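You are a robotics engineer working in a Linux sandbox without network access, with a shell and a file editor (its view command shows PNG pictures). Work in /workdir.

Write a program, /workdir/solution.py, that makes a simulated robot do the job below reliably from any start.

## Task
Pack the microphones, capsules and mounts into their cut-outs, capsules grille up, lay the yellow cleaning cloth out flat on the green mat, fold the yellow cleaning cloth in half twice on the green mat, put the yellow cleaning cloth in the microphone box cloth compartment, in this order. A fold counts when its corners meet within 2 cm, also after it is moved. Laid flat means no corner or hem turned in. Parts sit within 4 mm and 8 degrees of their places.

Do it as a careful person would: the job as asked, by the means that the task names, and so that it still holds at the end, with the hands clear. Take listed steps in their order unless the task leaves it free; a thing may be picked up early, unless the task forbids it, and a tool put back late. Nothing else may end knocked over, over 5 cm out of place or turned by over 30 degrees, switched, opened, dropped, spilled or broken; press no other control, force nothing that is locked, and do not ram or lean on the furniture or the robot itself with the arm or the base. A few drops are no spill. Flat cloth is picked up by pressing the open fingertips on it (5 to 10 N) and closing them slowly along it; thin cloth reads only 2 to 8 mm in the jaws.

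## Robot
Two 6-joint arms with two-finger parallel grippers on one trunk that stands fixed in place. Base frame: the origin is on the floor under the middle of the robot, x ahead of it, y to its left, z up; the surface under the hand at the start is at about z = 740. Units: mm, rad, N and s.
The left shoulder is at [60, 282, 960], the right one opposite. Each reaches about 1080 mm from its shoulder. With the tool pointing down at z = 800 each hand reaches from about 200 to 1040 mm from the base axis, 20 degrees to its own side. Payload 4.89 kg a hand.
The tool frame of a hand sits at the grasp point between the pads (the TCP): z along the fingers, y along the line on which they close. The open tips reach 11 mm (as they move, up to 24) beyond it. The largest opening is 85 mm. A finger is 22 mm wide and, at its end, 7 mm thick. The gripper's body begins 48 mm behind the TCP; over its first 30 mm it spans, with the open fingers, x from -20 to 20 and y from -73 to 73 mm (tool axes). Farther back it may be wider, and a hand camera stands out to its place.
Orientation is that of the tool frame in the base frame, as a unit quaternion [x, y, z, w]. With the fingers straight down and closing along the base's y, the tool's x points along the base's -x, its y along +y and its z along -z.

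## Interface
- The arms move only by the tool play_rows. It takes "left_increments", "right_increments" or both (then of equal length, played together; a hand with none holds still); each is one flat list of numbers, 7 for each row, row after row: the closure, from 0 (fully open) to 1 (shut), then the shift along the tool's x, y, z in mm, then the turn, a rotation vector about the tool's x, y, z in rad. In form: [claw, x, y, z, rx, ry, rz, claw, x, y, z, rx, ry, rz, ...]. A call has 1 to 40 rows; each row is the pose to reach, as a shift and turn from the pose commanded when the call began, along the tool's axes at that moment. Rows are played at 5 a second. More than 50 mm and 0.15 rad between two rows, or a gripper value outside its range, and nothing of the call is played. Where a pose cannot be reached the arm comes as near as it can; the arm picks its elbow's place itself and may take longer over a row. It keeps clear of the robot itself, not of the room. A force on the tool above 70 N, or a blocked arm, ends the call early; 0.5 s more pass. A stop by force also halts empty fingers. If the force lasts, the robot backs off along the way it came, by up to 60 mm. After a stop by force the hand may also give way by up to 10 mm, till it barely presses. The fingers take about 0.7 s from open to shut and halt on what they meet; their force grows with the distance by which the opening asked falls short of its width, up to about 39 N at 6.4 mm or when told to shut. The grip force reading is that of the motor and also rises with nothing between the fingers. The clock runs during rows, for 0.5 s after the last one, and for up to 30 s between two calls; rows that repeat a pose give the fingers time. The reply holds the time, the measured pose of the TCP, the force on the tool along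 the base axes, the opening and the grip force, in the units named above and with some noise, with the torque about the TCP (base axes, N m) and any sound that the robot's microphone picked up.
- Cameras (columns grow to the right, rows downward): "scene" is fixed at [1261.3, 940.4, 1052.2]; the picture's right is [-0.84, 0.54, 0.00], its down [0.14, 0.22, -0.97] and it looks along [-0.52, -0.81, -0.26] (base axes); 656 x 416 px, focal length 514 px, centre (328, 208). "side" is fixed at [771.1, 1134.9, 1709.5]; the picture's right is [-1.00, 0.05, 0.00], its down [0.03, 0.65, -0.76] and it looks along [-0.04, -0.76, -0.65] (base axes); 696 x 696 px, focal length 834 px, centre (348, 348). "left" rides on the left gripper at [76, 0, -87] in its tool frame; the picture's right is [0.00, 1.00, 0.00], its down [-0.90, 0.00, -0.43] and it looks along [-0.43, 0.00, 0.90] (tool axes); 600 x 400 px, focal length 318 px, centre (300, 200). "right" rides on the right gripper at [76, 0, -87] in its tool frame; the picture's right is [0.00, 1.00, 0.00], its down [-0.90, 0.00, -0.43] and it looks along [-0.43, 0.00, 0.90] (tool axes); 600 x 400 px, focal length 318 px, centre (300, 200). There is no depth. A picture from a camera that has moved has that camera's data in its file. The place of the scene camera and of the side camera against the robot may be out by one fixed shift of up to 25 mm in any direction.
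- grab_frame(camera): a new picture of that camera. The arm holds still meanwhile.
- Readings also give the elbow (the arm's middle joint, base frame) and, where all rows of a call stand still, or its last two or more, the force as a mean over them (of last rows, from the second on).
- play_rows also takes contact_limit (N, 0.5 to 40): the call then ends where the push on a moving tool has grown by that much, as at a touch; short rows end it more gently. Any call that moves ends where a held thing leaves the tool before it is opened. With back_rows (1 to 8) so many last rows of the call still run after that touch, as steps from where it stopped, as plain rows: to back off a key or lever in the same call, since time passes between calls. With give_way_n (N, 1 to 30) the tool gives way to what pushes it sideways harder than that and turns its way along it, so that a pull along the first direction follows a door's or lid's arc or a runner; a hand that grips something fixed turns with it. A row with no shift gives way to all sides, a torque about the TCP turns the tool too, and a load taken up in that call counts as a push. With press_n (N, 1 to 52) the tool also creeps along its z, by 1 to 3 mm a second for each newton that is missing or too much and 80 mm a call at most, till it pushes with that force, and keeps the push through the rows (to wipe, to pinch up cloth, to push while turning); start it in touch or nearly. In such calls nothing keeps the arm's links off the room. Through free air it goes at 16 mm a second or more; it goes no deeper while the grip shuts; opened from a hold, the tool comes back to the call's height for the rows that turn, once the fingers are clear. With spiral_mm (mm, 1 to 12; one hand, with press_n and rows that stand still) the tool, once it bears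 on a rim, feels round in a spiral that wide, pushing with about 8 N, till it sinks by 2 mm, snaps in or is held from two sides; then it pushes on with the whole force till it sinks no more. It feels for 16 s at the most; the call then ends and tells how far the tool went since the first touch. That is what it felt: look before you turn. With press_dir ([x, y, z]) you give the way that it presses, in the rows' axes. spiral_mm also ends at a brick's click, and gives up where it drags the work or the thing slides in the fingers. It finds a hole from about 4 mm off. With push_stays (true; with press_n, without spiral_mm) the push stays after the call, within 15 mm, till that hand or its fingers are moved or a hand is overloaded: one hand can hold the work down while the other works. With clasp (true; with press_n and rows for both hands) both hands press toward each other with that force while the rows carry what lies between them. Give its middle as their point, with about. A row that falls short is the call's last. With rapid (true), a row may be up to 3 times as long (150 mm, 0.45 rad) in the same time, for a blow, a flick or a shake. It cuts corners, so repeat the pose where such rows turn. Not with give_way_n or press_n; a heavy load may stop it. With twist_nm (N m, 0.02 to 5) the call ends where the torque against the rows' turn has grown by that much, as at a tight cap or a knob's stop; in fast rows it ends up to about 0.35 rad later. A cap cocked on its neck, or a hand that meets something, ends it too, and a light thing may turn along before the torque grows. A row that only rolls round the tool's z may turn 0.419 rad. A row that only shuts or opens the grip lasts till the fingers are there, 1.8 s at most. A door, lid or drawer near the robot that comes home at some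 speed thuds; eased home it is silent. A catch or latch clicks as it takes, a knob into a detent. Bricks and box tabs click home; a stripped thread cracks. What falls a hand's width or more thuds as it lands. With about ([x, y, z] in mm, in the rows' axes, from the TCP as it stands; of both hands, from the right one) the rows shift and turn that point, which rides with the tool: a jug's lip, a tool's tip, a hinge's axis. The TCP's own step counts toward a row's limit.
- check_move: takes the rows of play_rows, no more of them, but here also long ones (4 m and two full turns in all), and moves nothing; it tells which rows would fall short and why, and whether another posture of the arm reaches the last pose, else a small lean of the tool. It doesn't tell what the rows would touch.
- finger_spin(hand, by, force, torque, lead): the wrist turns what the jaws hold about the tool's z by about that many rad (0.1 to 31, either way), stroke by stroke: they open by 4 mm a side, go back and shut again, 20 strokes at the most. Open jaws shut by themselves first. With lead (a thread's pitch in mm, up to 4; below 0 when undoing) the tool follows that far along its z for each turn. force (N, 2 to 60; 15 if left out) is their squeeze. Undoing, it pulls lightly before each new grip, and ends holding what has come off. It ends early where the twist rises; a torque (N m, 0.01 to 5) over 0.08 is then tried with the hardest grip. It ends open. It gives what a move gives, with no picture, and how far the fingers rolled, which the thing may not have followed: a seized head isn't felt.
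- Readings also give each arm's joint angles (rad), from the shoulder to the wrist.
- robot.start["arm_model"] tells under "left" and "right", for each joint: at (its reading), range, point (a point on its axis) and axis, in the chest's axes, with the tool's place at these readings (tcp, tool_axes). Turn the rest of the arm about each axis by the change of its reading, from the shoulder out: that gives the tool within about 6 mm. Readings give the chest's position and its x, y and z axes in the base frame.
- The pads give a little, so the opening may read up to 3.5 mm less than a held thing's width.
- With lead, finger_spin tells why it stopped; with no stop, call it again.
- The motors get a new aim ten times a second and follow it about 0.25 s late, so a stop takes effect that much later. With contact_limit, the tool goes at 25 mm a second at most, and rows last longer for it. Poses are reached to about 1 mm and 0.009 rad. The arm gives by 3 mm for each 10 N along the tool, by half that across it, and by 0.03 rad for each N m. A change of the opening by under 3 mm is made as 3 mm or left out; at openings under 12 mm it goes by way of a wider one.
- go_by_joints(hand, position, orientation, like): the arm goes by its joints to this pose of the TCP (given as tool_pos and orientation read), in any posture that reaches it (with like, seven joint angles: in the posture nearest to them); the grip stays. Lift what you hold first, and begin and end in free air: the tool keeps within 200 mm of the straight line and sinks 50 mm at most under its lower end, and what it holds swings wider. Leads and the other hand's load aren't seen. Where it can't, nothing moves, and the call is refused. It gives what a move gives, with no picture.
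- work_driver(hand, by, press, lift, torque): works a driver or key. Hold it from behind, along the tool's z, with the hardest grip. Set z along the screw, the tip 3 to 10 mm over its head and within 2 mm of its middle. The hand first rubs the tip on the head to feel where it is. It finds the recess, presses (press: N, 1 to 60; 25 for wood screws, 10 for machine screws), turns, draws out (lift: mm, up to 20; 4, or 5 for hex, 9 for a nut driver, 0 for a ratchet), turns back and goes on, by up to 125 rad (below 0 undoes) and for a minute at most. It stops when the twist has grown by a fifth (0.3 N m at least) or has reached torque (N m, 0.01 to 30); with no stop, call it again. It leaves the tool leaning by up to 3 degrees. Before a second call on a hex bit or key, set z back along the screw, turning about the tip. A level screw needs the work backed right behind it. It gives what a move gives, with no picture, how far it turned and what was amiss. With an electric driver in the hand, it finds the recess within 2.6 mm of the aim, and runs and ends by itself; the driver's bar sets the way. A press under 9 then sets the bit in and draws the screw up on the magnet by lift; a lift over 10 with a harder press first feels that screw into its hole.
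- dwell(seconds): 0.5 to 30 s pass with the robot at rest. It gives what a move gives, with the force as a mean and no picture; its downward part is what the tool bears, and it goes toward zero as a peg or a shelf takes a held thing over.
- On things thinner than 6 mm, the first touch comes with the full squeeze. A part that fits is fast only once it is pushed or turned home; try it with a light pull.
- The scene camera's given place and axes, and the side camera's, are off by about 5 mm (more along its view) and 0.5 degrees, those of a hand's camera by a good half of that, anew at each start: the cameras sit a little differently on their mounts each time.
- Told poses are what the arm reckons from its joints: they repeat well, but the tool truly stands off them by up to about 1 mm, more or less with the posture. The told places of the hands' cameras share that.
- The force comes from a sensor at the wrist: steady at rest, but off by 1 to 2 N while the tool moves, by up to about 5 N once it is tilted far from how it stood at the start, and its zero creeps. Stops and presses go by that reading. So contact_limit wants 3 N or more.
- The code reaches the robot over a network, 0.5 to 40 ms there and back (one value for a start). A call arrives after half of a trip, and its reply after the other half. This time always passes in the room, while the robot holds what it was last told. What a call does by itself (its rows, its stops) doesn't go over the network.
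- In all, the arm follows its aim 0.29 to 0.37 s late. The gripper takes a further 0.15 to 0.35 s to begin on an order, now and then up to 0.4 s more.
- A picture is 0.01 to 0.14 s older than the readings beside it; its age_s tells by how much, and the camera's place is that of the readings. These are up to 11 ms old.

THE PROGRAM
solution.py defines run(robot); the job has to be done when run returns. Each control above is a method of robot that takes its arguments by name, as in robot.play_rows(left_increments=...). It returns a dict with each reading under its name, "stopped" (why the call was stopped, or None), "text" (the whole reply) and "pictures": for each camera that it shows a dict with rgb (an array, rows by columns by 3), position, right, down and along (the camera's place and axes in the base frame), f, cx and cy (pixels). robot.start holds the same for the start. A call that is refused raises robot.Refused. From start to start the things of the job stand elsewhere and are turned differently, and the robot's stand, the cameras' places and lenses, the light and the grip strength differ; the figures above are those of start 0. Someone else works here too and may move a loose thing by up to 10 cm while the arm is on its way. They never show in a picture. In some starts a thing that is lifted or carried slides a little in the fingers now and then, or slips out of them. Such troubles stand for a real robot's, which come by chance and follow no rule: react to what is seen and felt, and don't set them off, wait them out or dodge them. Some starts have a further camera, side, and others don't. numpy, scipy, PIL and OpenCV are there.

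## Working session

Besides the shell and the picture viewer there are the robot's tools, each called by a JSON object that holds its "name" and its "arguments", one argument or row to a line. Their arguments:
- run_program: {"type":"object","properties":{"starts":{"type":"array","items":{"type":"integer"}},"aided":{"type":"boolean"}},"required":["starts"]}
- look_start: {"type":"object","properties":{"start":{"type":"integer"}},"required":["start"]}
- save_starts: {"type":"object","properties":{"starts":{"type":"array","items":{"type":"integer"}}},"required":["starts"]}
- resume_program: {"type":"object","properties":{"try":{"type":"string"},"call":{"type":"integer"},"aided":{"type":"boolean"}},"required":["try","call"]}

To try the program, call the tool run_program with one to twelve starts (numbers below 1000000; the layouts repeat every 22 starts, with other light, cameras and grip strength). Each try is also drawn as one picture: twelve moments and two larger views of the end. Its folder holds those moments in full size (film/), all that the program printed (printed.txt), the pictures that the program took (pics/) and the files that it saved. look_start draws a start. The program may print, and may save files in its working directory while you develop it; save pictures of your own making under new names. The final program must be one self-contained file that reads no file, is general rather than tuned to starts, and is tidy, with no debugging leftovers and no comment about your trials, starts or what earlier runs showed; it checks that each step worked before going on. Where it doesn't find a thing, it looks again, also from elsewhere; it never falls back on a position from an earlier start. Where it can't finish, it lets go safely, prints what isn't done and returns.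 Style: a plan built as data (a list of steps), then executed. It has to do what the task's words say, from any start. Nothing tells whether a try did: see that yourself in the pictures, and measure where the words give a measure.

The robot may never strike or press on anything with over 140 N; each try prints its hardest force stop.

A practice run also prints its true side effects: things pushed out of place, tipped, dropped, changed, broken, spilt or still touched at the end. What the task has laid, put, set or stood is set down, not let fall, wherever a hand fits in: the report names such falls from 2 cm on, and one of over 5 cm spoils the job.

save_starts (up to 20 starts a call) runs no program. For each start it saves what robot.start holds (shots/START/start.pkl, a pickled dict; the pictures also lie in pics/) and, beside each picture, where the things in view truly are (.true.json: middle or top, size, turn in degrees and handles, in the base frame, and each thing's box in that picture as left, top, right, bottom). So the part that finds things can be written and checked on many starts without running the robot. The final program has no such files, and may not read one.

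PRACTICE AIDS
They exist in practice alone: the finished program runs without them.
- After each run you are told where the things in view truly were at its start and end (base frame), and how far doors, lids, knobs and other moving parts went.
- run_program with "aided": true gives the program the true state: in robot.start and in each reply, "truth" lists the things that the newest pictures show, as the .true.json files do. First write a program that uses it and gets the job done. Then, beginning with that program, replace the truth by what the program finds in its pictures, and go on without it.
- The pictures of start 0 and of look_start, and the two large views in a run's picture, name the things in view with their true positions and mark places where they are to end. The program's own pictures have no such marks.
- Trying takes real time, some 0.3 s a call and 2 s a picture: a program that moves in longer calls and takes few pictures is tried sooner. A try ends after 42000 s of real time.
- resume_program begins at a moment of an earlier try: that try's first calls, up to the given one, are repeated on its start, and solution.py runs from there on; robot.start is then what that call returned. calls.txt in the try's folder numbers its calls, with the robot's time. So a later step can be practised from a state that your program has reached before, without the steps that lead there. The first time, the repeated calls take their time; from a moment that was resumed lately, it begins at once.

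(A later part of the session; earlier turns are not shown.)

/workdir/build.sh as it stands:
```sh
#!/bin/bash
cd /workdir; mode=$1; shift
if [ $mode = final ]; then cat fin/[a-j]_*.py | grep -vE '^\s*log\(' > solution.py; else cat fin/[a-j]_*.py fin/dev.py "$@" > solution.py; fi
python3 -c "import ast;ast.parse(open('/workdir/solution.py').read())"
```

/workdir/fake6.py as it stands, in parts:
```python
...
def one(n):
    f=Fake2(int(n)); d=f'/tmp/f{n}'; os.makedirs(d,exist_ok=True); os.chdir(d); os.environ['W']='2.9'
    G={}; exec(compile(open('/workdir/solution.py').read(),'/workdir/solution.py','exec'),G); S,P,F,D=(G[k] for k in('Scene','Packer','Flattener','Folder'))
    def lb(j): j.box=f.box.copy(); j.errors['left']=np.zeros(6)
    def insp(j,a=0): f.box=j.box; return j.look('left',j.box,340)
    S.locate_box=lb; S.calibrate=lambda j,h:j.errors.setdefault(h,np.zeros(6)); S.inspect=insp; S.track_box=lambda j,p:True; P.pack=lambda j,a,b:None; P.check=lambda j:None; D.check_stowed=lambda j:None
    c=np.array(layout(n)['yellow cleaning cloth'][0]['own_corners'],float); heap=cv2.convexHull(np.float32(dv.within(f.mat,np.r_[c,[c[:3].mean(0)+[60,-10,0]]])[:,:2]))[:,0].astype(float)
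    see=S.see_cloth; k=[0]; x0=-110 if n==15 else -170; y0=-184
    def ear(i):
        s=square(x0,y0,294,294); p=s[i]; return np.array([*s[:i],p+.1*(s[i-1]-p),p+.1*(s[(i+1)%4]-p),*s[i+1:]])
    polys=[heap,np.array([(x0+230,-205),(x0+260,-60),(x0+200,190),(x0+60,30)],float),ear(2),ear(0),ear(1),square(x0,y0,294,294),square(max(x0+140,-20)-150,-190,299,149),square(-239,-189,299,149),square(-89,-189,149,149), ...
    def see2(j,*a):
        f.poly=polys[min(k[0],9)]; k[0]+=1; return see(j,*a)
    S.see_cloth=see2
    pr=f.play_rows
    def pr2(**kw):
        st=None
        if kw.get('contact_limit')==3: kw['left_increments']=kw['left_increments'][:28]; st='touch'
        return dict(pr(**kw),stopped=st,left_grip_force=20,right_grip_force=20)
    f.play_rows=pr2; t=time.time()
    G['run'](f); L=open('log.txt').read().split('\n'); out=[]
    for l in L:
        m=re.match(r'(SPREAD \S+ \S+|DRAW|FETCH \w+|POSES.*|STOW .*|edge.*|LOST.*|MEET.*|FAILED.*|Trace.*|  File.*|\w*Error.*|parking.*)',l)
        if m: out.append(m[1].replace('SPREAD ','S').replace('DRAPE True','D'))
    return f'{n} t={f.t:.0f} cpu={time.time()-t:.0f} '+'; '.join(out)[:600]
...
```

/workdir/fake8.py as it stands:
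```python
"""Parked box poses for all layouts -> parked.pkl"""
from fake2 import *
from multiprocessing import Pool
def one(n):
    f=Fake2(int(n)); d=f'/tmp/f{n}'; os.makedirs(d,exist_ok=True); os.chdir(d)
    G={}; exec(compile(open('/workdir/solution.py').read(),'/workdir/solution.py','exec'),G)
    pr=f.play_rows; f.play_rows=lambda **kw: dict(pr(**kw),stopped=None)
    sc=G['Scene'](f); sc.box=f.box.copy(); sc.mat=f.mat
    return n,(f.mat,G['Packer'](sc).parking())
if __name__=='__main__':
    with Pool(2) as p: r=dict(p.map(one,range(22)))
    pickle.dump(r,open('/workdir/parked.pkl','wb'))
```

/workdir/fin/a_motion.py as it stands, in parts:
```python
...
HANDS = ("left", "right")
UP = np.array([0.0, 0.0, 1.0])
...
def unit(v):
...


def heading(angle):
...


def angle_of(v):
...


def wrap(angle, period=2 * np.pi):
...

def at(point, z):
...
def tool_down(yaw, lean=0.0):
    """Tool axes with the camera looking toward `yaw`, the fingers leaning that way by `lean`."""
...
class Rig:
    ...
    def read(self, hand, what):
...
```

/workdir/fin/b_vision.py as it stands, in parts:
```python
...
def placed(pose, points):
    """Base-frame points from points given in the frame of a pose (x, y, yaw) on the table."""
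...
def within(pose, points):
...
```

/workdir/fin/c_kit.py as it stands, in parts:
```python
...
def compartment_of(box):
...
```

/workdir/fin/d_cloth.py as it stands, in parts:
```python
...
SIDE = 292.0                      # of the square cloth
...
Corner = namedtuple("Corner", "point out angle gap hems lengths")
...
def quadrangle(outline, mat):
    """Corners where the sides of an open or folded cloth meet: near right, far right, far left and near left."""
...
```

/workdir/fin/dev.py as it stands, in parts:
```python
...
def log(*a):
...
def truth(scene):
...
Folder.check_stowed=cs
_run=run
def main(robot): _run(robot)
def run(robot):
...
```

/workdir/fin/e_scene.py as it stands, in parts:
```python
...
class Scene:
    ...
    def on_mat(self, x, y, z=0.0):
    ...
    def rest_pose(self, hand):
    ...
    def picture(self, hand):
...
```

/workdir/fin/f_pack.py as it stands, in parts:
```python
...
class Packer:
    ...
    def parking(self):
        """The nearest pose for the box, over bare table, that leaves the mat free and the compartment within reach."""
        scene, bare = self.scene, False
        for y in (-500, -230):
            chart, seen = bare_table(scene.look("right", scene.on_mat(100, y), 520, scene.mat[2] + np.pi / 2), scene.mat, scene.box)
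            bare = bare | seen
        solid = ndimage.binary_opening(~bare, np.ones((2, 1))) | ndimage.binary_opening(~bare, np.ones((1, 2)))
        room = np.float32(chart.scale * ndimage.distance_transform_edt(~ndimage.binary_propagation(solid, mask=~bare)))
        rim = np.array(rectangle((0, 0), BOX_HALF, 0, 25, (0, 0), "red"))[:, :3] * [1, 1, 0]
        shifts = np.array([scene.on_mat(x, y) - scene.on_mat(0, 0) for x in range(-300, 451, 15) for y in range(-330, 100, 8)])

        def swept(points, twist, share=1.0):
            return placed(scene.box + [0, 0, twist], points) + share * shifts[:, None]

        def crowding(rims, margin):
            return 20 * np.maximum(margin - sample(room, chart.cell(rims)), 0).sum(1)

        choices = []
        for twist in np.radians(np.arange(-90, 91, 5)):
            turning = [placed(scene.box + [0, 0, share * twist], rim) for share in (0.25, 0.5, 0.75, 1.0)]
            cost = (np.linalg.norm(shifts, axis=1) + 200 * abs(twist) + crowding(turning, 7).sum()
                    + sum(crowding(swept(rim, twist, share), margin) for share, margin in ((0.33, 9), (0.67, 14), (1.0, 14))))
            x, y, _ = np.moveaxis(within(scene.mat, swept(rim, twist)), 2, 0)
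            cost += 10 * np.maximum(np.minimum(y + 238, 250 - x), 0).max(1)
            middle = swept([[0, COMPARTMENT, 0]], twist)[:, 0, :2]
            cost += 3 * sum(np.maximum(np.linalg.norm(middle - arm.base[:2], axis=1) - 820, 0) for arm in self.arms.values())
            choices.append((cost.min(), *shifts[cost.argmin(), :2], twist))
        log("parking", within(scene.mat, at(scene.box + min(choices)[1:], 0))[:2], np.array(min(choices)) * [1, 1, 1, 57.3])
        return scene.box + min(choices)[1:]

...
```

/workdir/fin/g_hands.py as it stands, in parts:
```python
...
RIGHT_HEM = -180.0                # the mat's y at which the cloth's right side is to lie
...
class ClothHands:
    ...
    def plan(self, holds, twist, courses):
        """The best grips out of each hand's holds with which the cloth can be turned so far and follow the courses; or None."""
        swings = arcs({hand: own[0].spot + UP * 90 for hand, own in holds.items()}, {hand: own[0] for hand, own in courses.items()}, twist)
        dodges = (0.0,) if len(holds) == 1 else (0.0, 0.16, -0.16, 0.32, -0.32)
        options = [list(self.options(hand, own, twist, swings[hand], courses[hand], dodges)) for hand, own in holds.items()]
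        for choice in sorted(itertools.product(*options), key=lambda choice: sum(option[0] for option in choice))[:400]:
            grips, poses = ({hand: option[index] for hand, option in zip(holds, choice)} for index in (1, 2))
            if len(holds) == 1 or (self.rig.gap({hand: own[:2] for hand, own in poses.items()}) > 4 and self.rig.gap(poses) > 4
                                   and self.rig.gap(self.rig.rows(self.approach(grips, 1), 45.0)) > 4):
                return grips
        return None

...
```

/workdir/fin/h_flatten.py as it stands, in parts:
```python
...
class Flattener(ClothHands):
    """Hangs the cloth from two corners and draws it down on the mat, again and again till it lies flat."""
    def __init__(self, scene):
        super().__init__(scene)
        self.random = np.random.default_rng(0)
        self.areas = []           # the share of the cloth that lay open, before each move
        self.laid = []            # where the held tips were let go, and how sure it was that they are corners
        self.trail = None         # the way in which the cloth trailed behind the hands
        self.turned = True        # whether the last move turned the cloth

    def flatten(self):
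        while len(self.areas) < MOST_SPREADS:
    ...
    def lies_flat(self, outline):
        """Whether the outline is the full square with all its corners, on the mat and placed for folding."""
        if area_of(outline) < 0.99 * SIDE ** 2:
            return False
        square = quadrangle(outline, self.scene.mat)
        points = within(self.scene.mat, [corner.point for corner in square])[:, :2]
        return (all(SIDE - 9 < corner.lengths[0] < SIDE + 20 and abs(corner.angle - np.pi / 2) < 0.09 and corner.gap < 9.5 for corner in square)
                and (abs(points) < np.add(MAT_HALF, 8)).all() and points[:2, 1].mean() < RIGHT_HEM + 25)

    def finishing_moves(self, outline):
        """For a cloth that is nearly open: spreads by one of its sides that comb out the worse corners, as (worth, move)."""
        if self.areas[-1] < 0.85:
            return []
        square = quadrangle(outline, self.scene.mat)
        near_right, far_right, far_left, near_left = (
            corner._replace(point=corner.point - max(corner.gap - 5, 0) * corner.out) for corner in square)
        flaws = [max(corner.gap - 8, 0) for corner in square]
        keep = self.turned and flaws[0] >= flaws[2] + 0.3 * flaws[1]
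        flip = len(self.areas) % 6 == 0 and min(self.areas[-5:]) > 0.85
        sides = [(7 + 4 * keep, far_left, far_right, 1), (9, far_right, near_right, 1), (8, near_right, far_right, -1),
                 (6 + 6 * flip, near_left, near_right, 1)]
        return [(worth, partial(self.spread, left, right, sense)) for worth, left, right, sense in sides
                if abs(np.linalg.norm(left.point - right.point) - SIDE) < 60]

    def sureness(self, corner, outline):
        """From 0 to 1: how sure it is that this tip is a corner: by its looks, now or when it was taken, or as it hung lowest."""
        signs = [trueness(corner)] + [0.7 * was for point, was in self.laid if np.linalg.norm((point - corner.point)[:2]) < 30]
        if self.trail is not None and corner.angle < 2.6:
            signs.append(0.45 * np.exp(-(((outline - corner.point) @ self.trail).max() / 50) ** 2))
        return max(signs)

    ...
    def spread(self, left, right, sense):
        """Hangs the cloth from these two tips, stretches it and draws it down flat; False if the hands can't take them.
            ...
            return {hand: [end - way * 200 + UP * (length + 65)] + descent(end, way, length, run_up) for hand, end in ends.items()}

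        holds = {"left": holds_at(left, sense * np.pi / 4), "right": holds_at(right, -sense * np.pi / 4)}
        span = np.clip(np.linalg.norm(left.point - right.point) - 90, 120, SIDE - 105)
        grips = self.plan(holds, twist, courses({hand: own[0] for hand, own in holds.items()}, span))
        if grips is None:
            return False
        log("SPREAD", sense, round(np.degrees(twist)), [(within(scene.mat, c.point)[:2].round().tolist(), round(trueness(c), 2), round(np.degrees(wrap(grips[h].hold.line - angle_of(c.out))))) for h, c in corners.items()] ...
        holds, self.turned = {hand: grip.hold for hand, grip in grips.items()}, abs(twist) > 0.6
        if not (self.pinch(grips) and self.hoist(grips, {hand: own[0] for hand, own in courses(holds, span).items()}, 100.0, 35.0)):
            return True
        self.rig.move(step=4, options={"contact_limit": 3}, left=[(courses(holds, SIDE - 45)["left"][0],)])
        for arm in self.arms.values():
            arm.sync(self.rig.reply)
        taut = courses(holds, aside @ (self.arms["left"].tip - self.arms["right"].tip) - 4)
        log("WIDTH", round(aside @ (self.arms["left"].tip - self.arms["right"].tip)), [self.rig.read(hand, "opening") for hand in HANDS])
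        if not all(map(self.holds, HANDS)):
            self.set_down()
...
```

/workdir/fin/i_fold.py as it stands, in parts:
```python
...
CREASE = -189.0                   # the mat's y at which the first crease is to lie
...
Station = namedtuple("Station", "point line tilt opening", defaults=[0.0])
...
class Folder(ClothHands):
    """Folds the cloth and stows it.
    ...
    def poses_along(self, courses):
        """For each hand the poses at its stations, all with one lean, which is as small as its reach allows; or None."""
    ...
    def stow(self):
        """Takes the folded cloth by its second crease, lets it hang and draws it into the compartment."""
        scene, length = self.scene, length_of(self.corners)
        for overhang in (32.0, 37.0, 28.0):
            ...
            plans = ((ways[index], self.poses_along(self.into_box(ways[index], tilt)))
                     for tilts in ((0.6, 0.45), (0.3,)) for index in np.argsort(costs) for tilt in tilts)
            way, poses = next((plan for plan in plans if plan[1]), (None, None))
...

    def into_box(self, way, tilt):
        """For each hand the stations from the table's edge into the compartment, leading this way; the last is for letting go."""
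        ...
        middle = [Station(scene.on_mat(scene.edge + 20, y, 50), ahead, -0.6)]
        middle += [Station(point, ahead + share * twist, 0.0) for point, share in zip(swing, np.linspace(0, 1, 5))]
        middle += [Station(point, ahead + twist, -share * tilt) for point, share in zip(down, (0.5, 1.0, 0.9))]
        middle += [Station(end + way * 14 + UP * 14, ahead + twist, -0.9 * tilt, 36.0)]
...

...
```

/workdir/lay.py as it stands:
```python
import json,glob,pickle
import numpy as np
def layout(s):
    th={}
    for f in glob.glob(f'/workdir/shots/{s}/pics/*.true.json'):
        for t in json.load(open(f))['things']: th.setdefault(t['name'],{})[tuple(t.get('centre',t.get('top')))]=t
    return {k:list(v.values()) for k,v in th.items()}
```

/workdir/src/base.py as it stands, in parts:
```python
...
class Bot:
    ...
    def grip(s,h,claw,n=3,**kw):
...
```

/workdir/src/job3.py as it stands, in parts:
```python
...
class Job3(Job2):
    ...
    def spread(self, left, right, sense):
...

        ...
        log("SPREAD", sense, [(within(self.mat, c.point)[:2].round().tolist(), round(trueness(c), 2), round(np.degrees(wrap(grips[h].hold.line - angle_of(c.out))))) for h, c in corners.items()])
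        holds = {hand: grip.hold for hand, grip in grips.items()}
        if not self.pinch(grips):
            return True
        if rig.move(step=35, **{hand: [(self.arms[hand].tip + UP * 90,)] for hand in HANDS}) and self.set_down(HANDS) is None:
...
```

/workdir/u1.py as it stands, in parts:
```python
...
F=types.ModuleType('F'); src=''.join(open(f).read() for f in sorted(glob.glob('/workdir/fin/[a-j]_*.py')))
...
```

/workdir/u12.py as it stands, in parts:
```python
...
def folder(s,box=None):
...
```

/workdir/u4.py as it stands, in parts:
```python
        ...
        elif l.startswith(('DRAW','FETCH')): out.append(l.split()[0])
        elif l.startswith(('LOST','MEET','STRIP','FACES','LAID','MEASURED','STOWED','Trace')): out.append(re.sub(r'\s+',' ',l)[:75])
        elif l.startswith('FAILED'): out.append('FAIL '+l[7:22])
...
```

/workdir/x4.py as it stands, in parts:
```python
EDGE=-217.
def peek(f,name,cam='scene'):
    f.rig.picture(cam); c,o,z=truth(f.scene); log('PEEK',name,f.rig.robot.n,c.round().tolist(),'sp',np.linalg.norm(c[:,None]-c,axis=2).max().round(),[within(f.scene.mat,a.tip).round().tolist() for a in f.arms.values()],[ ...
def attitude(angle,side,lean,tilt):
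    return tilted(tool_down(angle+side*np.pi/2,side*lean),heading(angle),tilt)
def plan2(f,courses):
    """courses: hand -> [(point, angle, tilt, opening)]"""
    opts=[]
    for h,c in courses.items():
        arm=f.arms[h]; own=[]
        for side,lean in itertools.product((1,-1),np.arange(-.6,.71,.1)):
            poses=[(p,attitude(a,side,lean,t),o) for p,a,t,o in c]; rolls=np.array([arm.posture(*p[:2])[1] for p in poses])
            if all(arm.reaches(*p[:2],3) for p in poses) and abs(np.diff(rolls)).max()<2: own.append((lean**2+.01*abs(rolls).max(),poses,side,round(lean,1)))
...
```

```bash
cd /workdir; python3 - <<'E'
def sub(f,a,b,n=1):
    s=open(f).read(); assert s.count(a)>=1,(f,a); s=s.replace(a,b,n); open(f,'w').write(s)
f='fin/i_fold.py'
sub(f,"def into_box(self, way, tilt):","def into_box(self, way, tilt, early):")
sub(f,"Station(point, ahead + share * twist, 0.0) for point, share in zip(swing","Station(point, ahead + share * twist, -early * share * tilt) for point, share in zip(swing")
sub(f,"zip(down, (0.5, 1.0, 0.9))","zip(down, (0.5 + early / 2, 1.0, 0.9))")
E
cat > u13.py <<'E'
from u12 import *
from multiprocessing import Pool
def one(s):
    f=folder(s); sc=f.scene; f.corners=F.placed(sc.mat,[(-240,-189,0),(-97,-189,0),(-97,-40,0),(-240,-40,0)])
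    o=f"{s} {F.within(sc.mat,F.at(F.compartment_of(sc.box),0))[:2].round()} "
    for q in range(4):
        way=F.heading(sc.box[2]+q*np.pi/2)
        o+=f" q{q} tw{round(np.degrees(F.wrap(F.angle_of(way)-sc.mat[2]-np.pi)))}:"+'/'.join(''.join('x' if f.poses_along(f.into_box(way,t,e)) else '.' for e in (0,.5,1)) for t in (.6,.45))
    return o
if __name__=='__main__':
    with Pool(2) as p:
        for r in p.imap(one,[int(a) for a in sys.argv[1:]] or range(22)): print(r)
E
time OMP_NUM_THREADS=1 python3 u13.py
```

```text
0 [ -51. -358.]  q0 tw176:.../... q1 tw-94:.../xxx q2 tw-4:xxx/xxx q3 tw86:.../xxx
1 [ 185. -364.]  q0 tw91:..x/..x q1 tw-179:.../... q2 tw-89:.../... q3 tw1:.../..x
2 [ 179. -362.]  q0 tw93:..x/..x q1 tw-177:.../... q2 tw-87:.../... q3 tw3:.../..x
3 [ 154. -365.]  q0 tw93:..x/..x q1 tw-177:.../... q2 tw-87:.../... q3 tw3:.../.xx
4 [  87. -365.]  q0 tw92:.xx/.xx q1 tw-178:.../... q2 tw-88:.../xxx q3 tw2:.../.xx
5 [  90. -369.]  q0 tw93:.xx/.xx q1 tw-177:.../... q2 tw-87:.../xxx q3 tw3:.../.xx
6 [ -87. -366.]  q0 tw-90:xxx/xxx q1 tw0:xxx/xxx q2 tw90:xxx/xxx q3 tw-180:.../...
7 [ -55. -482.]  q0 tw-4:xxx/xxx q1 tw86:xxx/xxx q2 tw176:.../... q3 tw-94:.../xxx
8 [ 150. -362.]  q0 tw92:.xx/.xx q1 tw-178:.../... q2 tw-88:.../... q3 tw2:.../..x
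9 [ 149. -364.]  q0 tw91:..x/..x q1 tw-179:.../... q2 tw-89:.../... q3 tw1:.../.xx
10 [  83. -367.]  q0 tw-88:xxx/xxx q1 tw2:.xx/.xx q2 tw92:.xx/..x q3 tw-178:.../...
11 [  94. -366.]  q0 tw-88:xxx/xxx q1 tw2:xxx/xxx q2 tw92:.xx/..x q3 tw-178:.../...
12 [  62. -370.]  q0 tw95:.xx/..x q1 tw-175:.../... q2 tw-85:xxx/xxx q3 tw5:.../xxx
13 [  28. -372.]  q0 tw-87:.../xxx q1 tw3:xxx/xxx q2 tw93:.xx/.xx q3 tw-177:.../...
14 [  84. -365.]  q0 tw89:.xx/.xx q1 tw179:.../... q2 tw-91:.../xxx q3 tw-1:.../.xx
15 [  30. -371.]  q0 tw-87:xxx/xxx q1 tw3:.../... q2 tw93:xxx/xxx q3 tw-177:.../...
16 [  28. -368.]  q0 tw-88:xxx/xxx q1 tw2:xxx/xxx q2 tw92:xxx/xxx q3 tw-178:.../...
17 [ -40. -361.]  q0 tw175:.../... q1 tw-95:.../xxx q2 tw-5:xxx/xxx q3 tw85:.../xxx
18 [ 177. -364.]  q0 tw93:..x/..x q1 tw-177:.../... q2 tw-87:.../... q3 tw3:.../..x
19 [  50. -367.]  q0 tw-88:.../xxx q1 tw2:xxx/xxx q2 tw92:.xx/.xx q3 tw-178:.../...
20 [  25. -369.]  q0 tw-89:xxx/xxx q1 tw1:xxx/xxx q2 tw91:xxx/xxx q3 tw-179:.../...
21 [ 155. -365.]  q0 tw92:.xx/.xx q1 tw-178:.../... q2 tw-88:.../... q3 tw2:.../..x
real	1m8.353s
user	2m11.026s
sys	0m0.119s
```

```bash
cd /workdir; python3 - <<'E'
def sub(f,a,b,n=1):
    s=open(f).read(); assert s.count(a)>=1,(f,a); s=s.replace(a,b,n); open(f,'w').write(s)
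f='fin/i_fold.py'
sub(f,"def into_box(self, way, tilt, early):","def into_box(self, way, tilt):")
sub(f,"-early * share * tilt) for point, share in zip(swing","-tilt) for point, share in zip(swing")
sub(f,'''        middle += [Station(point, ahead + twist, -share * tilt) for point, share in zip(down, (0.5 + early / 2, 1.0, 0.9))]
        middle += [Station(end + way * 14 + UP * 14, ahead + twist, -0.9 * tilt, 36.0)]
''','''        middle += [Station(point, ahead + twist, -tilt) for point in down]
        middle += [Station(end + way * 14 + UP * 14, ahead + twist, -tilt, 36.0)]
''')
sub(f,"for tilts in ((0.6, 0.45), (0.3,))","for tilts in ((0.52, 0.42), (0.3, 0.62))")
sub('fin/f_pack.py',"cost += 3 * sum(np.maximum(np.linalg.norm(middle - arm.base[:2], axis=1) - 820, 0) for arm in self.arms.values())",
"cost += 3 * sum(np.maximum(np.linalg.norm(middle - self.arms[hand].base[:2], axis=1) - reach, 0)\n                            for hand, reach in zip(HANDS, (740, 820)))")
sub('u13.py',"'/'.join(''.join('x' if f.poses_along(f.into_box(way,t,e)) else '.' for e in (0,.5,1)) for t in (.6,.45))","''.join('x' if f.poses_along(f.into_box(way,t)) else '.' for t in (.62,.52,.42,.3))")
E
./build.sh dev; OMP_NUM_THREADS=1 python3 fake8.py; time OMP_NUM_THREADS=1 python3 u13.py
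```

```text
0 [ -51. -358.]  q0 tw176:.... q1 tw-94:..xx q2 tw-4:xxxx q3 tw86:.xxx
1 [ 125. -364.]  q0 tw91:xxx. q1 tw-179:.... q2 tw-89:..xx q3 tw1:..xx
2 [  59. -370.]  q0 tw93:xxxx q1 tw-177:.... q2 tw-87:.xxx q3 tw3:..xx
3 [ 124. -365.]  q0 tw93:xxx. q1 tw-177:.... q2 tw-87:..xx q3 tw3:..xx
4 [  72. -365.]  q0 tw92:xxxx q1 tw-178:.... q2 tw-88:.xxx q3 tw2:.xxx
5 [  60. -369.]  q0 tw93:xxxx q1 tw-177:.... q2 tw-87:.xxx q3 tw3:.xxx
6 [ -87. -366.]  q0 tw-90:.xxx q1 tw0:xxxx q2 tw90:xxxx q3 tw-180:....
7 [ -55. -482.]  q0 tw-4:xxxx q1 tw86:xxxx q2 tw176:.... q3 tw-94:..xx
8 [  75. -362.]  q0 tw92:xxxx q1 tw-178:.... q2 tw-88:.xxx q3 tw2:.xxx
9 [ 119. -364.]  q0 tw91:xxx. q1 tw-179:.... q2 tw-89:..xx q3 tw1:..xx
10 [  53. -367.]  q0 tw-88:.xxx q1 tw2:xxxx q2 tw92:xxxx q3 tw-178:....
11 [  94. -366.]  q0 tw-88:.xxx q1 tw2:xxxx q2 tw92:.xxx q3 tw-178:....
12 [  62. -370.]  q0 tw95:xxxx q1 tw-175:.... q2 tw-85:.xxx q3 tw5:..xx
13 [  28. -372.]  q0 tw-87:.xxx q1 tw3:xxxx q2 tw93:.xxx q3 tw-177:....
14 [  69. -365.]  q0 tw89:xxxx q1 tw179:.... q2 tw-91:.xxx q3 tw-1:.xxx
15 [  30. -371.]  q0 tw-87:xxxx q1 tw3:.... q2 tw93:xxxx q3 tw-177:....
16 [  28. -368.]  q0 tw-88:xxxx q1 tw2:xxxx q2 tw92:xxxx q3 tw-178:....
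17 [ -40. -361.]  q0 tw175:.... q1 tw-95:..xx q2 tw-5:xxxx q3 tw85:.xxx
18 [ 117. -364.]  q0 tw93:xxx. q1 tw-177:.... q2 tw-87:..xx q3 tw3:..xx
19 [  50. -367.]  q0 tw-88:..xx q1 tw2:xxxx q2 tw92:.xxx q3 tw-178:....
20 [  25. -369.]  q0 tw-89:xxxx q1 tw1:xxxx q2 tw91:xxxx q3 tw-179:....
21 [  80. -365.]  q0 tw92:xxxx q1 tw-178:.... q2 tw-88:.xxx q3 tw2:.xxx
real	0m43.696s
user	1m24.524s
sys	0m0.080s
```

```bash
cd /workdir; sed -i "s/G\['run'\](f); L=/G['MOST_FAILURES']=1; G['run'](f); L=/" fake6.py; OMP_NUM_THREADS=1 timeout 570 python3 fake6.py 2>&1 | sed 's/parking [^;]*;//; s/POSES //g' | cut -c1-260
```

```text
0 t=298 cpu=12  edge -213.0; DRAW; S-1 -36; S1 90; S1 0; S1 88; [0.22, 0.15]; [0.3, 0.5]; [0.22, 0.16]; [0.27, 0.21]; STOW -4 180 -0.5
1 t=307 cpu=10  edge -213.0; DRAW; S-1 -36; S1 90; S1 0; S1 88; [0.22, 0.15]; [0.14, 0.5]; [0.22, 0.15]; [0.23, 0.52]; STOW 91 0 0.5
2 t=310 cpu=10  edge -213.0; DRAW; S-1 -36; S1 90; S1 0; S1 88; [0.22, 0.15]; [0.14, 0.5]; [0.22, 0.15]; [0.23, 0.52]; STOW 93 0 0.5
3 t=309 cpu=11  edge -213.0; DRAW; S-1 -36; S1 90; S1 0; S1 88; [0.22, 0.15]; [0.14, 0.5]; [0.22, 0.15]; [0.23, 0.52]; STOW 93 0 0.5
4 t=304 cpu=9  edge -213.0; DRAW; S-1 -36; S1 90; S1 0; S1 88; [0.22, 0.15]; [0.3, 0.5]; [0.22, 0.16]; [0.17, 0.38]; STOW 92 0 0.5
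5 t=306 cpu=9  edge -213.0; DRAW; S-1 -36; S1 90; S1 0; S1 88; [0.22, 0.15]; [0.3, 0.5]; [0.22, 0.16]; [0.17, 0.38]; STOW 93 0 0.5
6 t=306 cpu=10  edge -213.0; DRAW; S-1 -36; S1 90; S1 0; S1 88; [0.22, 0.15]; [0.3, 0.5]; [0.22, 0.16]; [0.3, 0.24]; STOW 90 180 -0.5
7 t=302 cpu=10  edge -213.0; DRAW; S-1 -36; S1 90; S1 0; S1 88; [0.22, 0.15]; [0.3, 0.5]; [0.22, 0.16]; [0.27, 0.21]; STOW -9 0 -0.5
8 t=306 cpu=10  edge -213.0; DRAW; S-1 -36; S1 90; S1 0; S1 88; [0.22, 0.15]; [0.3, 0.5]; [0.22, 0.16]; [0.17, 0.38]; STOW 92 0 0.5
9 t=311 cpu=12  edge -213.0; DRAW; S-1 -36; S1 90; S1 0; S1 88; [0.22, 0.15]; [0.14, 0.5]; [0.22, 0.15]; [0.23, 0.52]; STOW 91 0 0.5
10 t=310 cpu=17  edge -213.0; DRAW; S-1 -36; S1 90; S1 0; S1 88; [0.22, 0.15]; [0.41, 0.6]; [0.22, 0.16]; [0.17, 0.43]; STOW 92 180 0.5
11 t=312 cpu=9  edge -213.0; DRAW; S-1 -36; S1 90; S1 0; S1 88; [0.22, 0.15]; [0.14, 0.5]; [0.22, 0.15]; [0.23, 0.52]; STOW 92 180 0.5
12 t=311 cpu=10  edge -213.0; DRAW; S-1 -36; S1 90; S1 0; S1 88; [0.22, 0.15]; [0.14, 0.5]; [0.22, 0.15]; [0.23, 0.52]; STOW 95 0 0.5
13 t=303 cpu=11  edge -213.0; DRAW; S-1 -36; S1 90; S1 0; S1 88; [0.22, 0.15]; [0.14, 0.5]; [0.22, 0.15]; [0.23, 0.52]; STOW 93 180 0.5
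14 t=305 cpu=10  edge -213.0; DRAW; S-1 -36; S1 90; S1 0; S1 88; [0.22, 0.15]; [0.3, 0.5]; [0.22, 0.16]; [0.3, 0.25]; STOW 89 0 -0.5
15 t=305 cpu=7  edge -213.0; S-1 0; S1 144; S1 90; S1 0; S1 88; [0.19, 0.18]; [0.15, 0.23]; [0.19, 0.18]; [0.15, 0.48]; STOW 93 180 0.5; MEET -21 78; MEET -32 78
16 t=304 cpu=12  edge -213.0; DRAW; S-1 -36; S1 90; S1 0; S1 88; [0.17, 0.2]; [0.3, 0.5]; [0.22, 0.16]; [0.17, 0.38]; STOW 92 180 0.5
17 t=300 cpu=9  edge -213.0; DRAW; S-1 -36; S1 90; S1 0; S1 88; [0.22, 0.15]; [0.3, 0.5]; [0.22, 0.16]; [0.27, 0.21]; STOW -5 180 -0.5
18 t=306 cpu=12  edge -213.0; DRAW; S-1 -36; S1 90; S1 0; S1 88; [0.22, 0.15]; [0.14, 0.5]; [0.22, 0.15]; [0.23, 0.52]; STOW 93 0 0.5
19 t=317 cpu=9  edge -213.0; FETCH left; S-1 -36; S1 90; S1 0; S1 88; [0.22, 0.15]; [0.14, 0.5]; [0.22, 0.15]; [0.23, 0.52]; STOW 92 180 0.5
20 t=300 cpu=11  edge -213.0; DRAW; S-1 -36; S1 90; S1 0; S1 88; [0.22, 0.16]; [0.52, 0.6]; [0.22, 0.16]; [0.23, 0.21]; STOW 91 180 0.5
21 t=304 cpu=9  edge -213.0; DRAW; S-1 -36; S1 90; S1 0; S1 88; [0.22, 0.15]; [0.3, 0.5]; [0.22, 0.16]; [0.17, 0.38]; STOW 92 0 0.5
All steps are done.
All steps are done.
All steps are done.
All steps are done.
All steps are done.
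All steps are done.
All steps are done.
All steps are done.
All steps are done.
All steps are done.
All steps are done.
All steps are done.
All steps are done.
All steps are done.
All steps are done.
All steps are done.
All steps are done.
All steps are done.
All steps are done.
All steps are done.
All steps are done.
All steps are done.
```

```bash
cd /workdir; python3 u5.py 034 8 200 2.0 2021:50,51,52,53,54,55,56,57,58,59 2003:45,46,47,48,49,50,51,52,53,54 2007:46,47,48,49,50,51,52,53,54,55,56,57 2014:53,54,55,56,57,58,59,60
```

```text
(no output)
```

View /workdir/v/a.jpg

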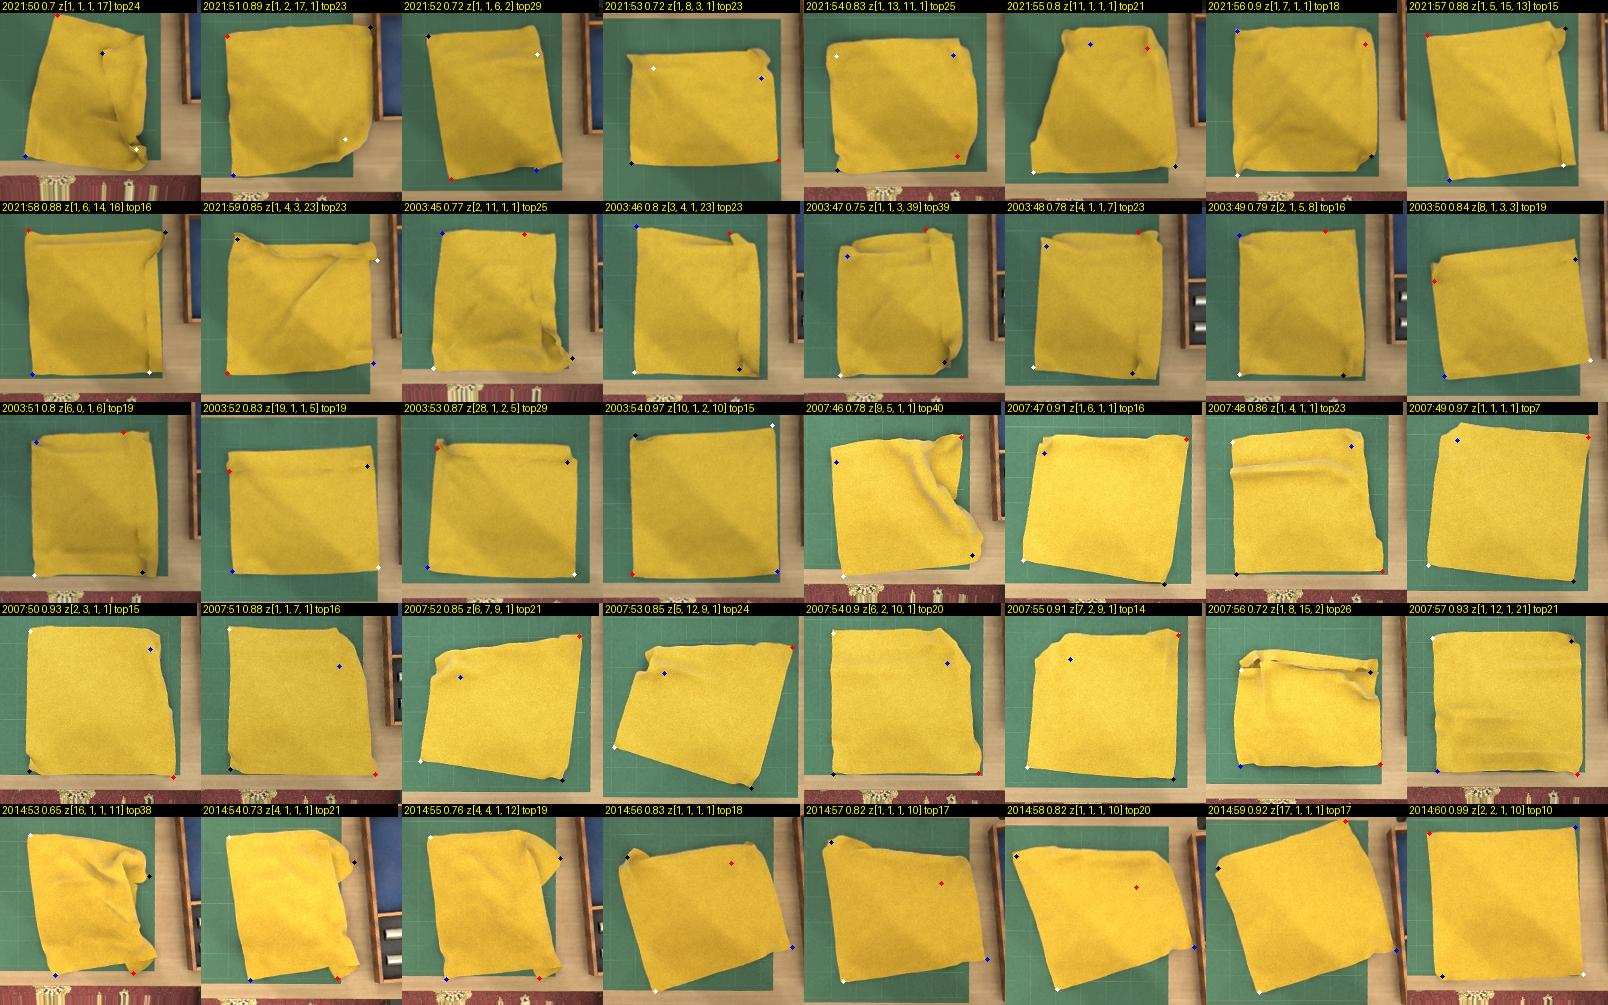

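```bash
cd /workdir; cat > u14.py <<'E'
from u12 import *
from multiprocessing import Pool
import collections
class Stop(Exception): pass
def sq(sc,q,gaps):
    pts=F.placed(sc.mat,np.c_[q,np.zeros(4)]); out=[]
    for p,a,b,g in zip(pts,np.roll(pts,-1,0),np.roll(pts,1,0),gaps):
        h=[F.unit(a-p),F.unit(b-p)]; o=-F.unit(h[0]+h[1]); out.append(F.Corner(p-max(g-5,0)*o,o,np.arccos(h[0]@h[1]),g,h,[np.linalg.norm(a-p),np.linalg.norm(b-p)]))
    return out
def one(d):
    s=int(d[14:])%22; sc=folder(s).scene; f=F.Flattener(sc); res=[]
    for h,a in sc.arms.items(): a.tip,a.axes,_=sc.rest_pose(h)
    sc.arms['left'].tip=sc.on_mat(-100,-30,430); sc.arms['left'].axes=F.tool_down(sc.mat[2],-.1)
    def stop(g,*a): raise Stop(g)
    f.pinch=stop; op=f.options; cnt={}
    def options(hand,*a):
        r=list(op(hand,*a)); cnt[hand]=len(r); return r
    f.options=options
    for l in open(d+'/log.txt'):
        if l.startswith('STAGE'):
            S=eval(l[6:])
            if S['name']=='look' and S['area']>.74:
                c=sq(sc,np.array(S['quad'])+SHIFT,S['gaps']); o=''
                for a,b in((1,0),(2,1)):
                    try: f.spread(c[a],c[b],1); o+=f"({cnt['left']},{cnt['right']})"
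                    except Stop as e: o+='x'
                res.append((S['pic'],o,(np.array(S['quad'])+SHIFT)[:2].astype(int).tolist()))
    return s,res
SHIFT=np.array(eval(sys.argv[1]))
if __name__=='__main__':
    with Pool(2) as p:
        for s,res in p.imap(one,[d for d in sorted(glob.glob('runs/034_*')) if '2017' not in d]): print(s,len(res),[r for r in res if r[1]!='xx'])
E
time OMP_NUM_THREADS=1 python3 u14.py '[12,14]'
```

```text
0 9 [(54, '(35,35)x', [[-176, -170], [127, -181]]), (57, '(35,30)x', [[-172, -150], [104, -176]])]
1 12 [(44, '(30,0)x', [[-178, -63], [69, -194]]), (50, '(40,30)x', [[-109, -206], [141, -176]])]
2 6 []
5 13 [(47, '(35,24)x', [[-177, -142], [121, -182]]), (49, '(35,35)x', [[-158, -158], [140, -187]]), (53, '(35,8)x', [[-162, -101], [138, -179]]), (55, '(40,35)x', [[-160, -163], [143, -169]]), (56, '(35,35)x', [[-138, -189], [77, -175]])]
6 0 []
7 5 []
10 11 [(49, '(30,0)x', [[-209, -70], [24, -208]])]
12 9 [(49, '(35,0)x', [[-159, -106], [134, -200]]), (56, '(40,40)x', [[-87, -226], [125, -154]]), (57, '(35,40)x', [[-89, -222], [81, -191]]), (58, '(40,40)x', [[-41, -243], [148, -176]])]
14 6 []
19 12 [(51, '(35,30)x', [[-128, -216], [139, -230]])]
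20 3 []
real	1m3.275s
user	1m54.491s
sys	0m0.080s
```

```bash
cd /workdir; sed -i 's/key=lambda choice: sum(option\[0\] for option in choice))\[:400\]:/key=lambda choice: sum(option[0] for option in choice)):/' fin/g_hands.py; time OMP_NUM_THREADS=1 python3 u14.py '[12,14]'; sed -i 's/(0.0, 0.16, -0.16, 0.32, -0.32)/(0.0, 0.15, -0.15, 0.3, -0.3, 0.45, -0.45)/' fin/g_hands.py;  time OMP_NUM_THREADS=1 python3 u14.py '[12,14]'; grep -h "^PINCH" runs/034*/log.txt | python3 -c "
import sys,collections
c=collections.defaultdict(lambda:[0,0])
for l in sys.stdin:
    w=l.split(None,3)
    if w[2]!='1' : continue
    for h,(o,g,a) in eval(w[3]).items(): k=c[(h,a//6*6)]; k[0]+=1; k[1]+=o<.9
print(sorted(c.items()))"
```

```text
0 9 []
1 12 [(44, '(30,0)x', [[-178, -63], [69, -194]])]
2 6 []
5 13 [(53, '(35,8)x', [[-162, -101], [138, -179]])]
6 0 []
7 5 []
10 11 [(49, '(30,0)x', [[-209, -70], [24, -208]])]
12 9 [(49, '(35,0)x', [[-159, -106], [134, -200]])]
14 6 []
19 12 []
20 3 []
0 9 []
1 12 [(44, '(42,0)x', [[-178, -63], [69, -194]])]
2 6 []
5 13 []
6 0 []
7 5 []
10 11 [(49, '(42,0)x', [[-209, -70], [24, -208]])]
12 9 [(49, '(49,0)x', [[-159, -106], [134, -200]])]
14 6 []
19 12 []
20 3 []
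[(('left', 0), [107, 11]), (('left', 6), [47, 4]), (('left', 12), [5, 0]), (('left', 18), [12, 0]), (('right', 0), [57, 2]), (('right', 6), [24, 1]), (('right', 12), [18, 0]), (('right', 18), [46, 0]), (('right', 24), [2, 0])]
real	1m4.901s
user	1m56.900s
sys	0m0.106s

real	1m27.036s
user	2m37.063s
sys	0m0.093s
```

```bash
cd /workdir; python3 - <<'E'
def sub(f,a,b,n=1):
    s=open(f).read(); assert s.count(a)>=1,(f,a); s=s.replace(a,b,n); open(f,'w').write(s)
h='fin/h_flatten.py'
s=open(h).read(); i=s.index("    def finishing_moves"); j=s.index("    def sureness")
s=s[:i]+'''    def finishing_moves(self, outline):
        """For a cloth that is nearly open: spreads by one of its sides that comb out the worse corners, as (worth, move)."""
        if self.areas[-1] < 0.75:
            return []
        square = quadrangle(outline, self.scene.mat)
        flaws = [max(corner.gap - 8, 0) for corner in square]
        if self.areas[-1] < 0.85 and max(flaws) > 20:
            return []
        near_right, far_right, far_left, near_left = (
            corner._replace(point=corner.point - max(corner.gap - 5, 0) * corner.out) for corner in square)
        combed = self.last_sense > 0
        again = self.turned and flaws[0] > flaws[2] + 0.3 * flaws[1]
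        back = combed and flaws[1] > 10 and flaws[0] + flaws[3] < 3
        sides = [(7 + 4 * again, far_left, far_right, 1), (9, far_right, near_right, 1),
                 (6 + 6 * back, near_left, near_right, -1), (5, near_right, far_right, -1)]
        return [(worth, partial(self.spread, left, right, sense)) for worth, left, right, sense in sides
                if abs(np.linalg.norm(left.point - right.point) - SIDE) < 70]

'''+s[j:]
open(h,'w').write(s)
sub(h,'''        combed = self.last_sense > 0
''','')
sub(h,"back = combed and flaws","back = self.combed and flaws")
sub(h,'''        self.turned = True        # whether the last move turned the cloth
''','''        self.turned = True        # whether the last move turned the cloth
        self.combed = False       # whether it drew the cloth over the table's edge
''')
sub(h,"        self.turned = True\n        return True","        self.turned, self.combed = True, False\n        return True")
sub(h,"        holds, self.turned = {hand: grip.hold for hand, grip in grips.items()}, abs(twist) > 0.6\n","        holds = {hand: grip.hold for hand, grip in grips.items()}\n        self.turned, self.combed = abs(twist) > 0.6, sense > 0\n")
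sub(h,'''        return (all(SIDE - 9 < corner.lengths[0] < SIDE + 20 and abs(corner.angle - np.pi / 2) < 0.09 and corner.gap < 9.5 for corner in square)
''','''        blunt = np.interp(len(self.areas), (18, 36), (9.5, 12.0))
        return (all(SIDE - 9 < corner.lengths[0] < SIDE + 20 and abs(corner.angle - np.pi / 2) < 0.09 and corner.gap < blunt for corner in square)
''')
d='fin/dev.py'
sub(d,"_run=run\n",'''def peek(f,name,cam='scene'):
    f.rig.picture(cam); c,o,z=truth(f.scene); log('PEEK',name,f.rig.robot.n,c.round().tolist(),'sp',np.linalg.norm(c[:,None]-c,axis=2).max().round(),[within(f.scene.mat,a.tip).round().tolist() for a in f.arms.values()],[f.rig.read(h,'opening') for h in HANDS])
_fo=Folder.follow
def fo(f,ways,step):
    if step==23.: peek(f,'gripped','left')
    r=_fo(f,ways,step)
    if step==23.: peek(f,'laid','left')
    return r
Folder.follow=fo
_run=run
''')
sub('u4.py',"('LOST','MEET','STRIP','FACES','LAID','MEASURED','STOWED','Trace')","('LOST','MEET','EDGE','SLIDE','STOW','MEASURED','Trace','lost it')")
E
echo 'WALL[0]=900' > wall.py; ./build.sh dev wall.py;  OMP_NUM_THREADS=1 timeout 570 python3 fake6.py 1 10 2>&1 | cut -c1-300
```

```text
1 t=304 cpu=12 parking [  61.5 -365.4] [143.4 -94.7 -10.  -10. ]; edge -213.0; DRAW; S-1 -36; S1 90; S1 0; S-1 0; POSES [0.22, 0.15]; POSES [0.14, 0.5]; POSES [0.22, 0.15]; POSES [0.23, 0.52]; STOW 91 0 0.5
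10 t=309 cpu=20 parking [ 115.8 -364.7] [288.9 -91.9 -91.9  40. ]; edge -213.0; DRAW; S-1 -36; S1 90; S1 0; S-1 0; POSES [0.22, 0.15]; POSES [0.41, 0.6]; POSES [0.22, 0.16]; POSES [0.17, 0.43]; STOW 92 180 0.5
All steps are done.
All steps are done.
```

```bash
cd /workdir; ls; cat build.sh; cat wall.py; wc -l fin/*; ls -d */ | head -80
```

```text
build.sh
cyc.py
dv.py
exp1.py
exp10.py
exp11.py
exp12.py
exp13.py
exp14.py
exp15.py
exp16.py
exp17.py
exp18.py
exp19.py
exp2.py
exp20.py
exp21.py
exp22.py
exp3.py
exp4.py
exp5.py
exp6.py
exp7.py
exp8.py
exp9.py
exph.py
exphead.py
fake.py
fake2.py
fake3.py
fake4.py
fake5.py
fake6.py
fake7.py
fake8.py
fin
lastpics.py
lay.py
mk.sh
mont.py
old
parked.pkl
pics
reach.py
runs
shots
show.py
solution.py
src
st.py
start0
t1.py
t10.py
t11.py
t12.py
t13.py
t14.py
t15.py
t16.py
t17.py
t18.py
t19.py
t2.py
t20.py
t21.py
t3.py
t4.py
t5.py
t6.py
t7.py
t8.py
t9.py
tools_summary.py
u1.py
u10.py
u11.py
u12.py
u13.py
u14.py
u2.py
u3.py
u4.py
u5.py
u6.py
u7.py
u8.py
u9.py
v
var.sh
wall.py
x1.py
x2.py
x3.py
x4.py
xh.py
#!/bin/bash
cd /workdir; mode=$1; shift
if [ $mode = final ]; then cat fin/[a-j]_*.py | grep -vE '^\s*log\(' > solution.py; else cat fin/[a-j]_*.py fin/dev.py "$@" > solution.py; fi
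python3 -c "import ast;ast.parse(open('/workdir/solution.py').read())"
WALL[0]=900
   231 fin/a_motion.py
   189 fin/b_vision.py
   149 fin/c_kit.py
   141 fin/d_cloth.py
    66 fin/dev.py
   169 fin/e_scene.py
   248 fin/f_pack.py
   212 fin/g_hands.py
   192 fin/h_flatten.py
   233 fin/i_fold.py
    60 fin/j_plan.py
  1890 total
fin/
old/
pics/
runs/
shots/
src/
start0/
v/
```

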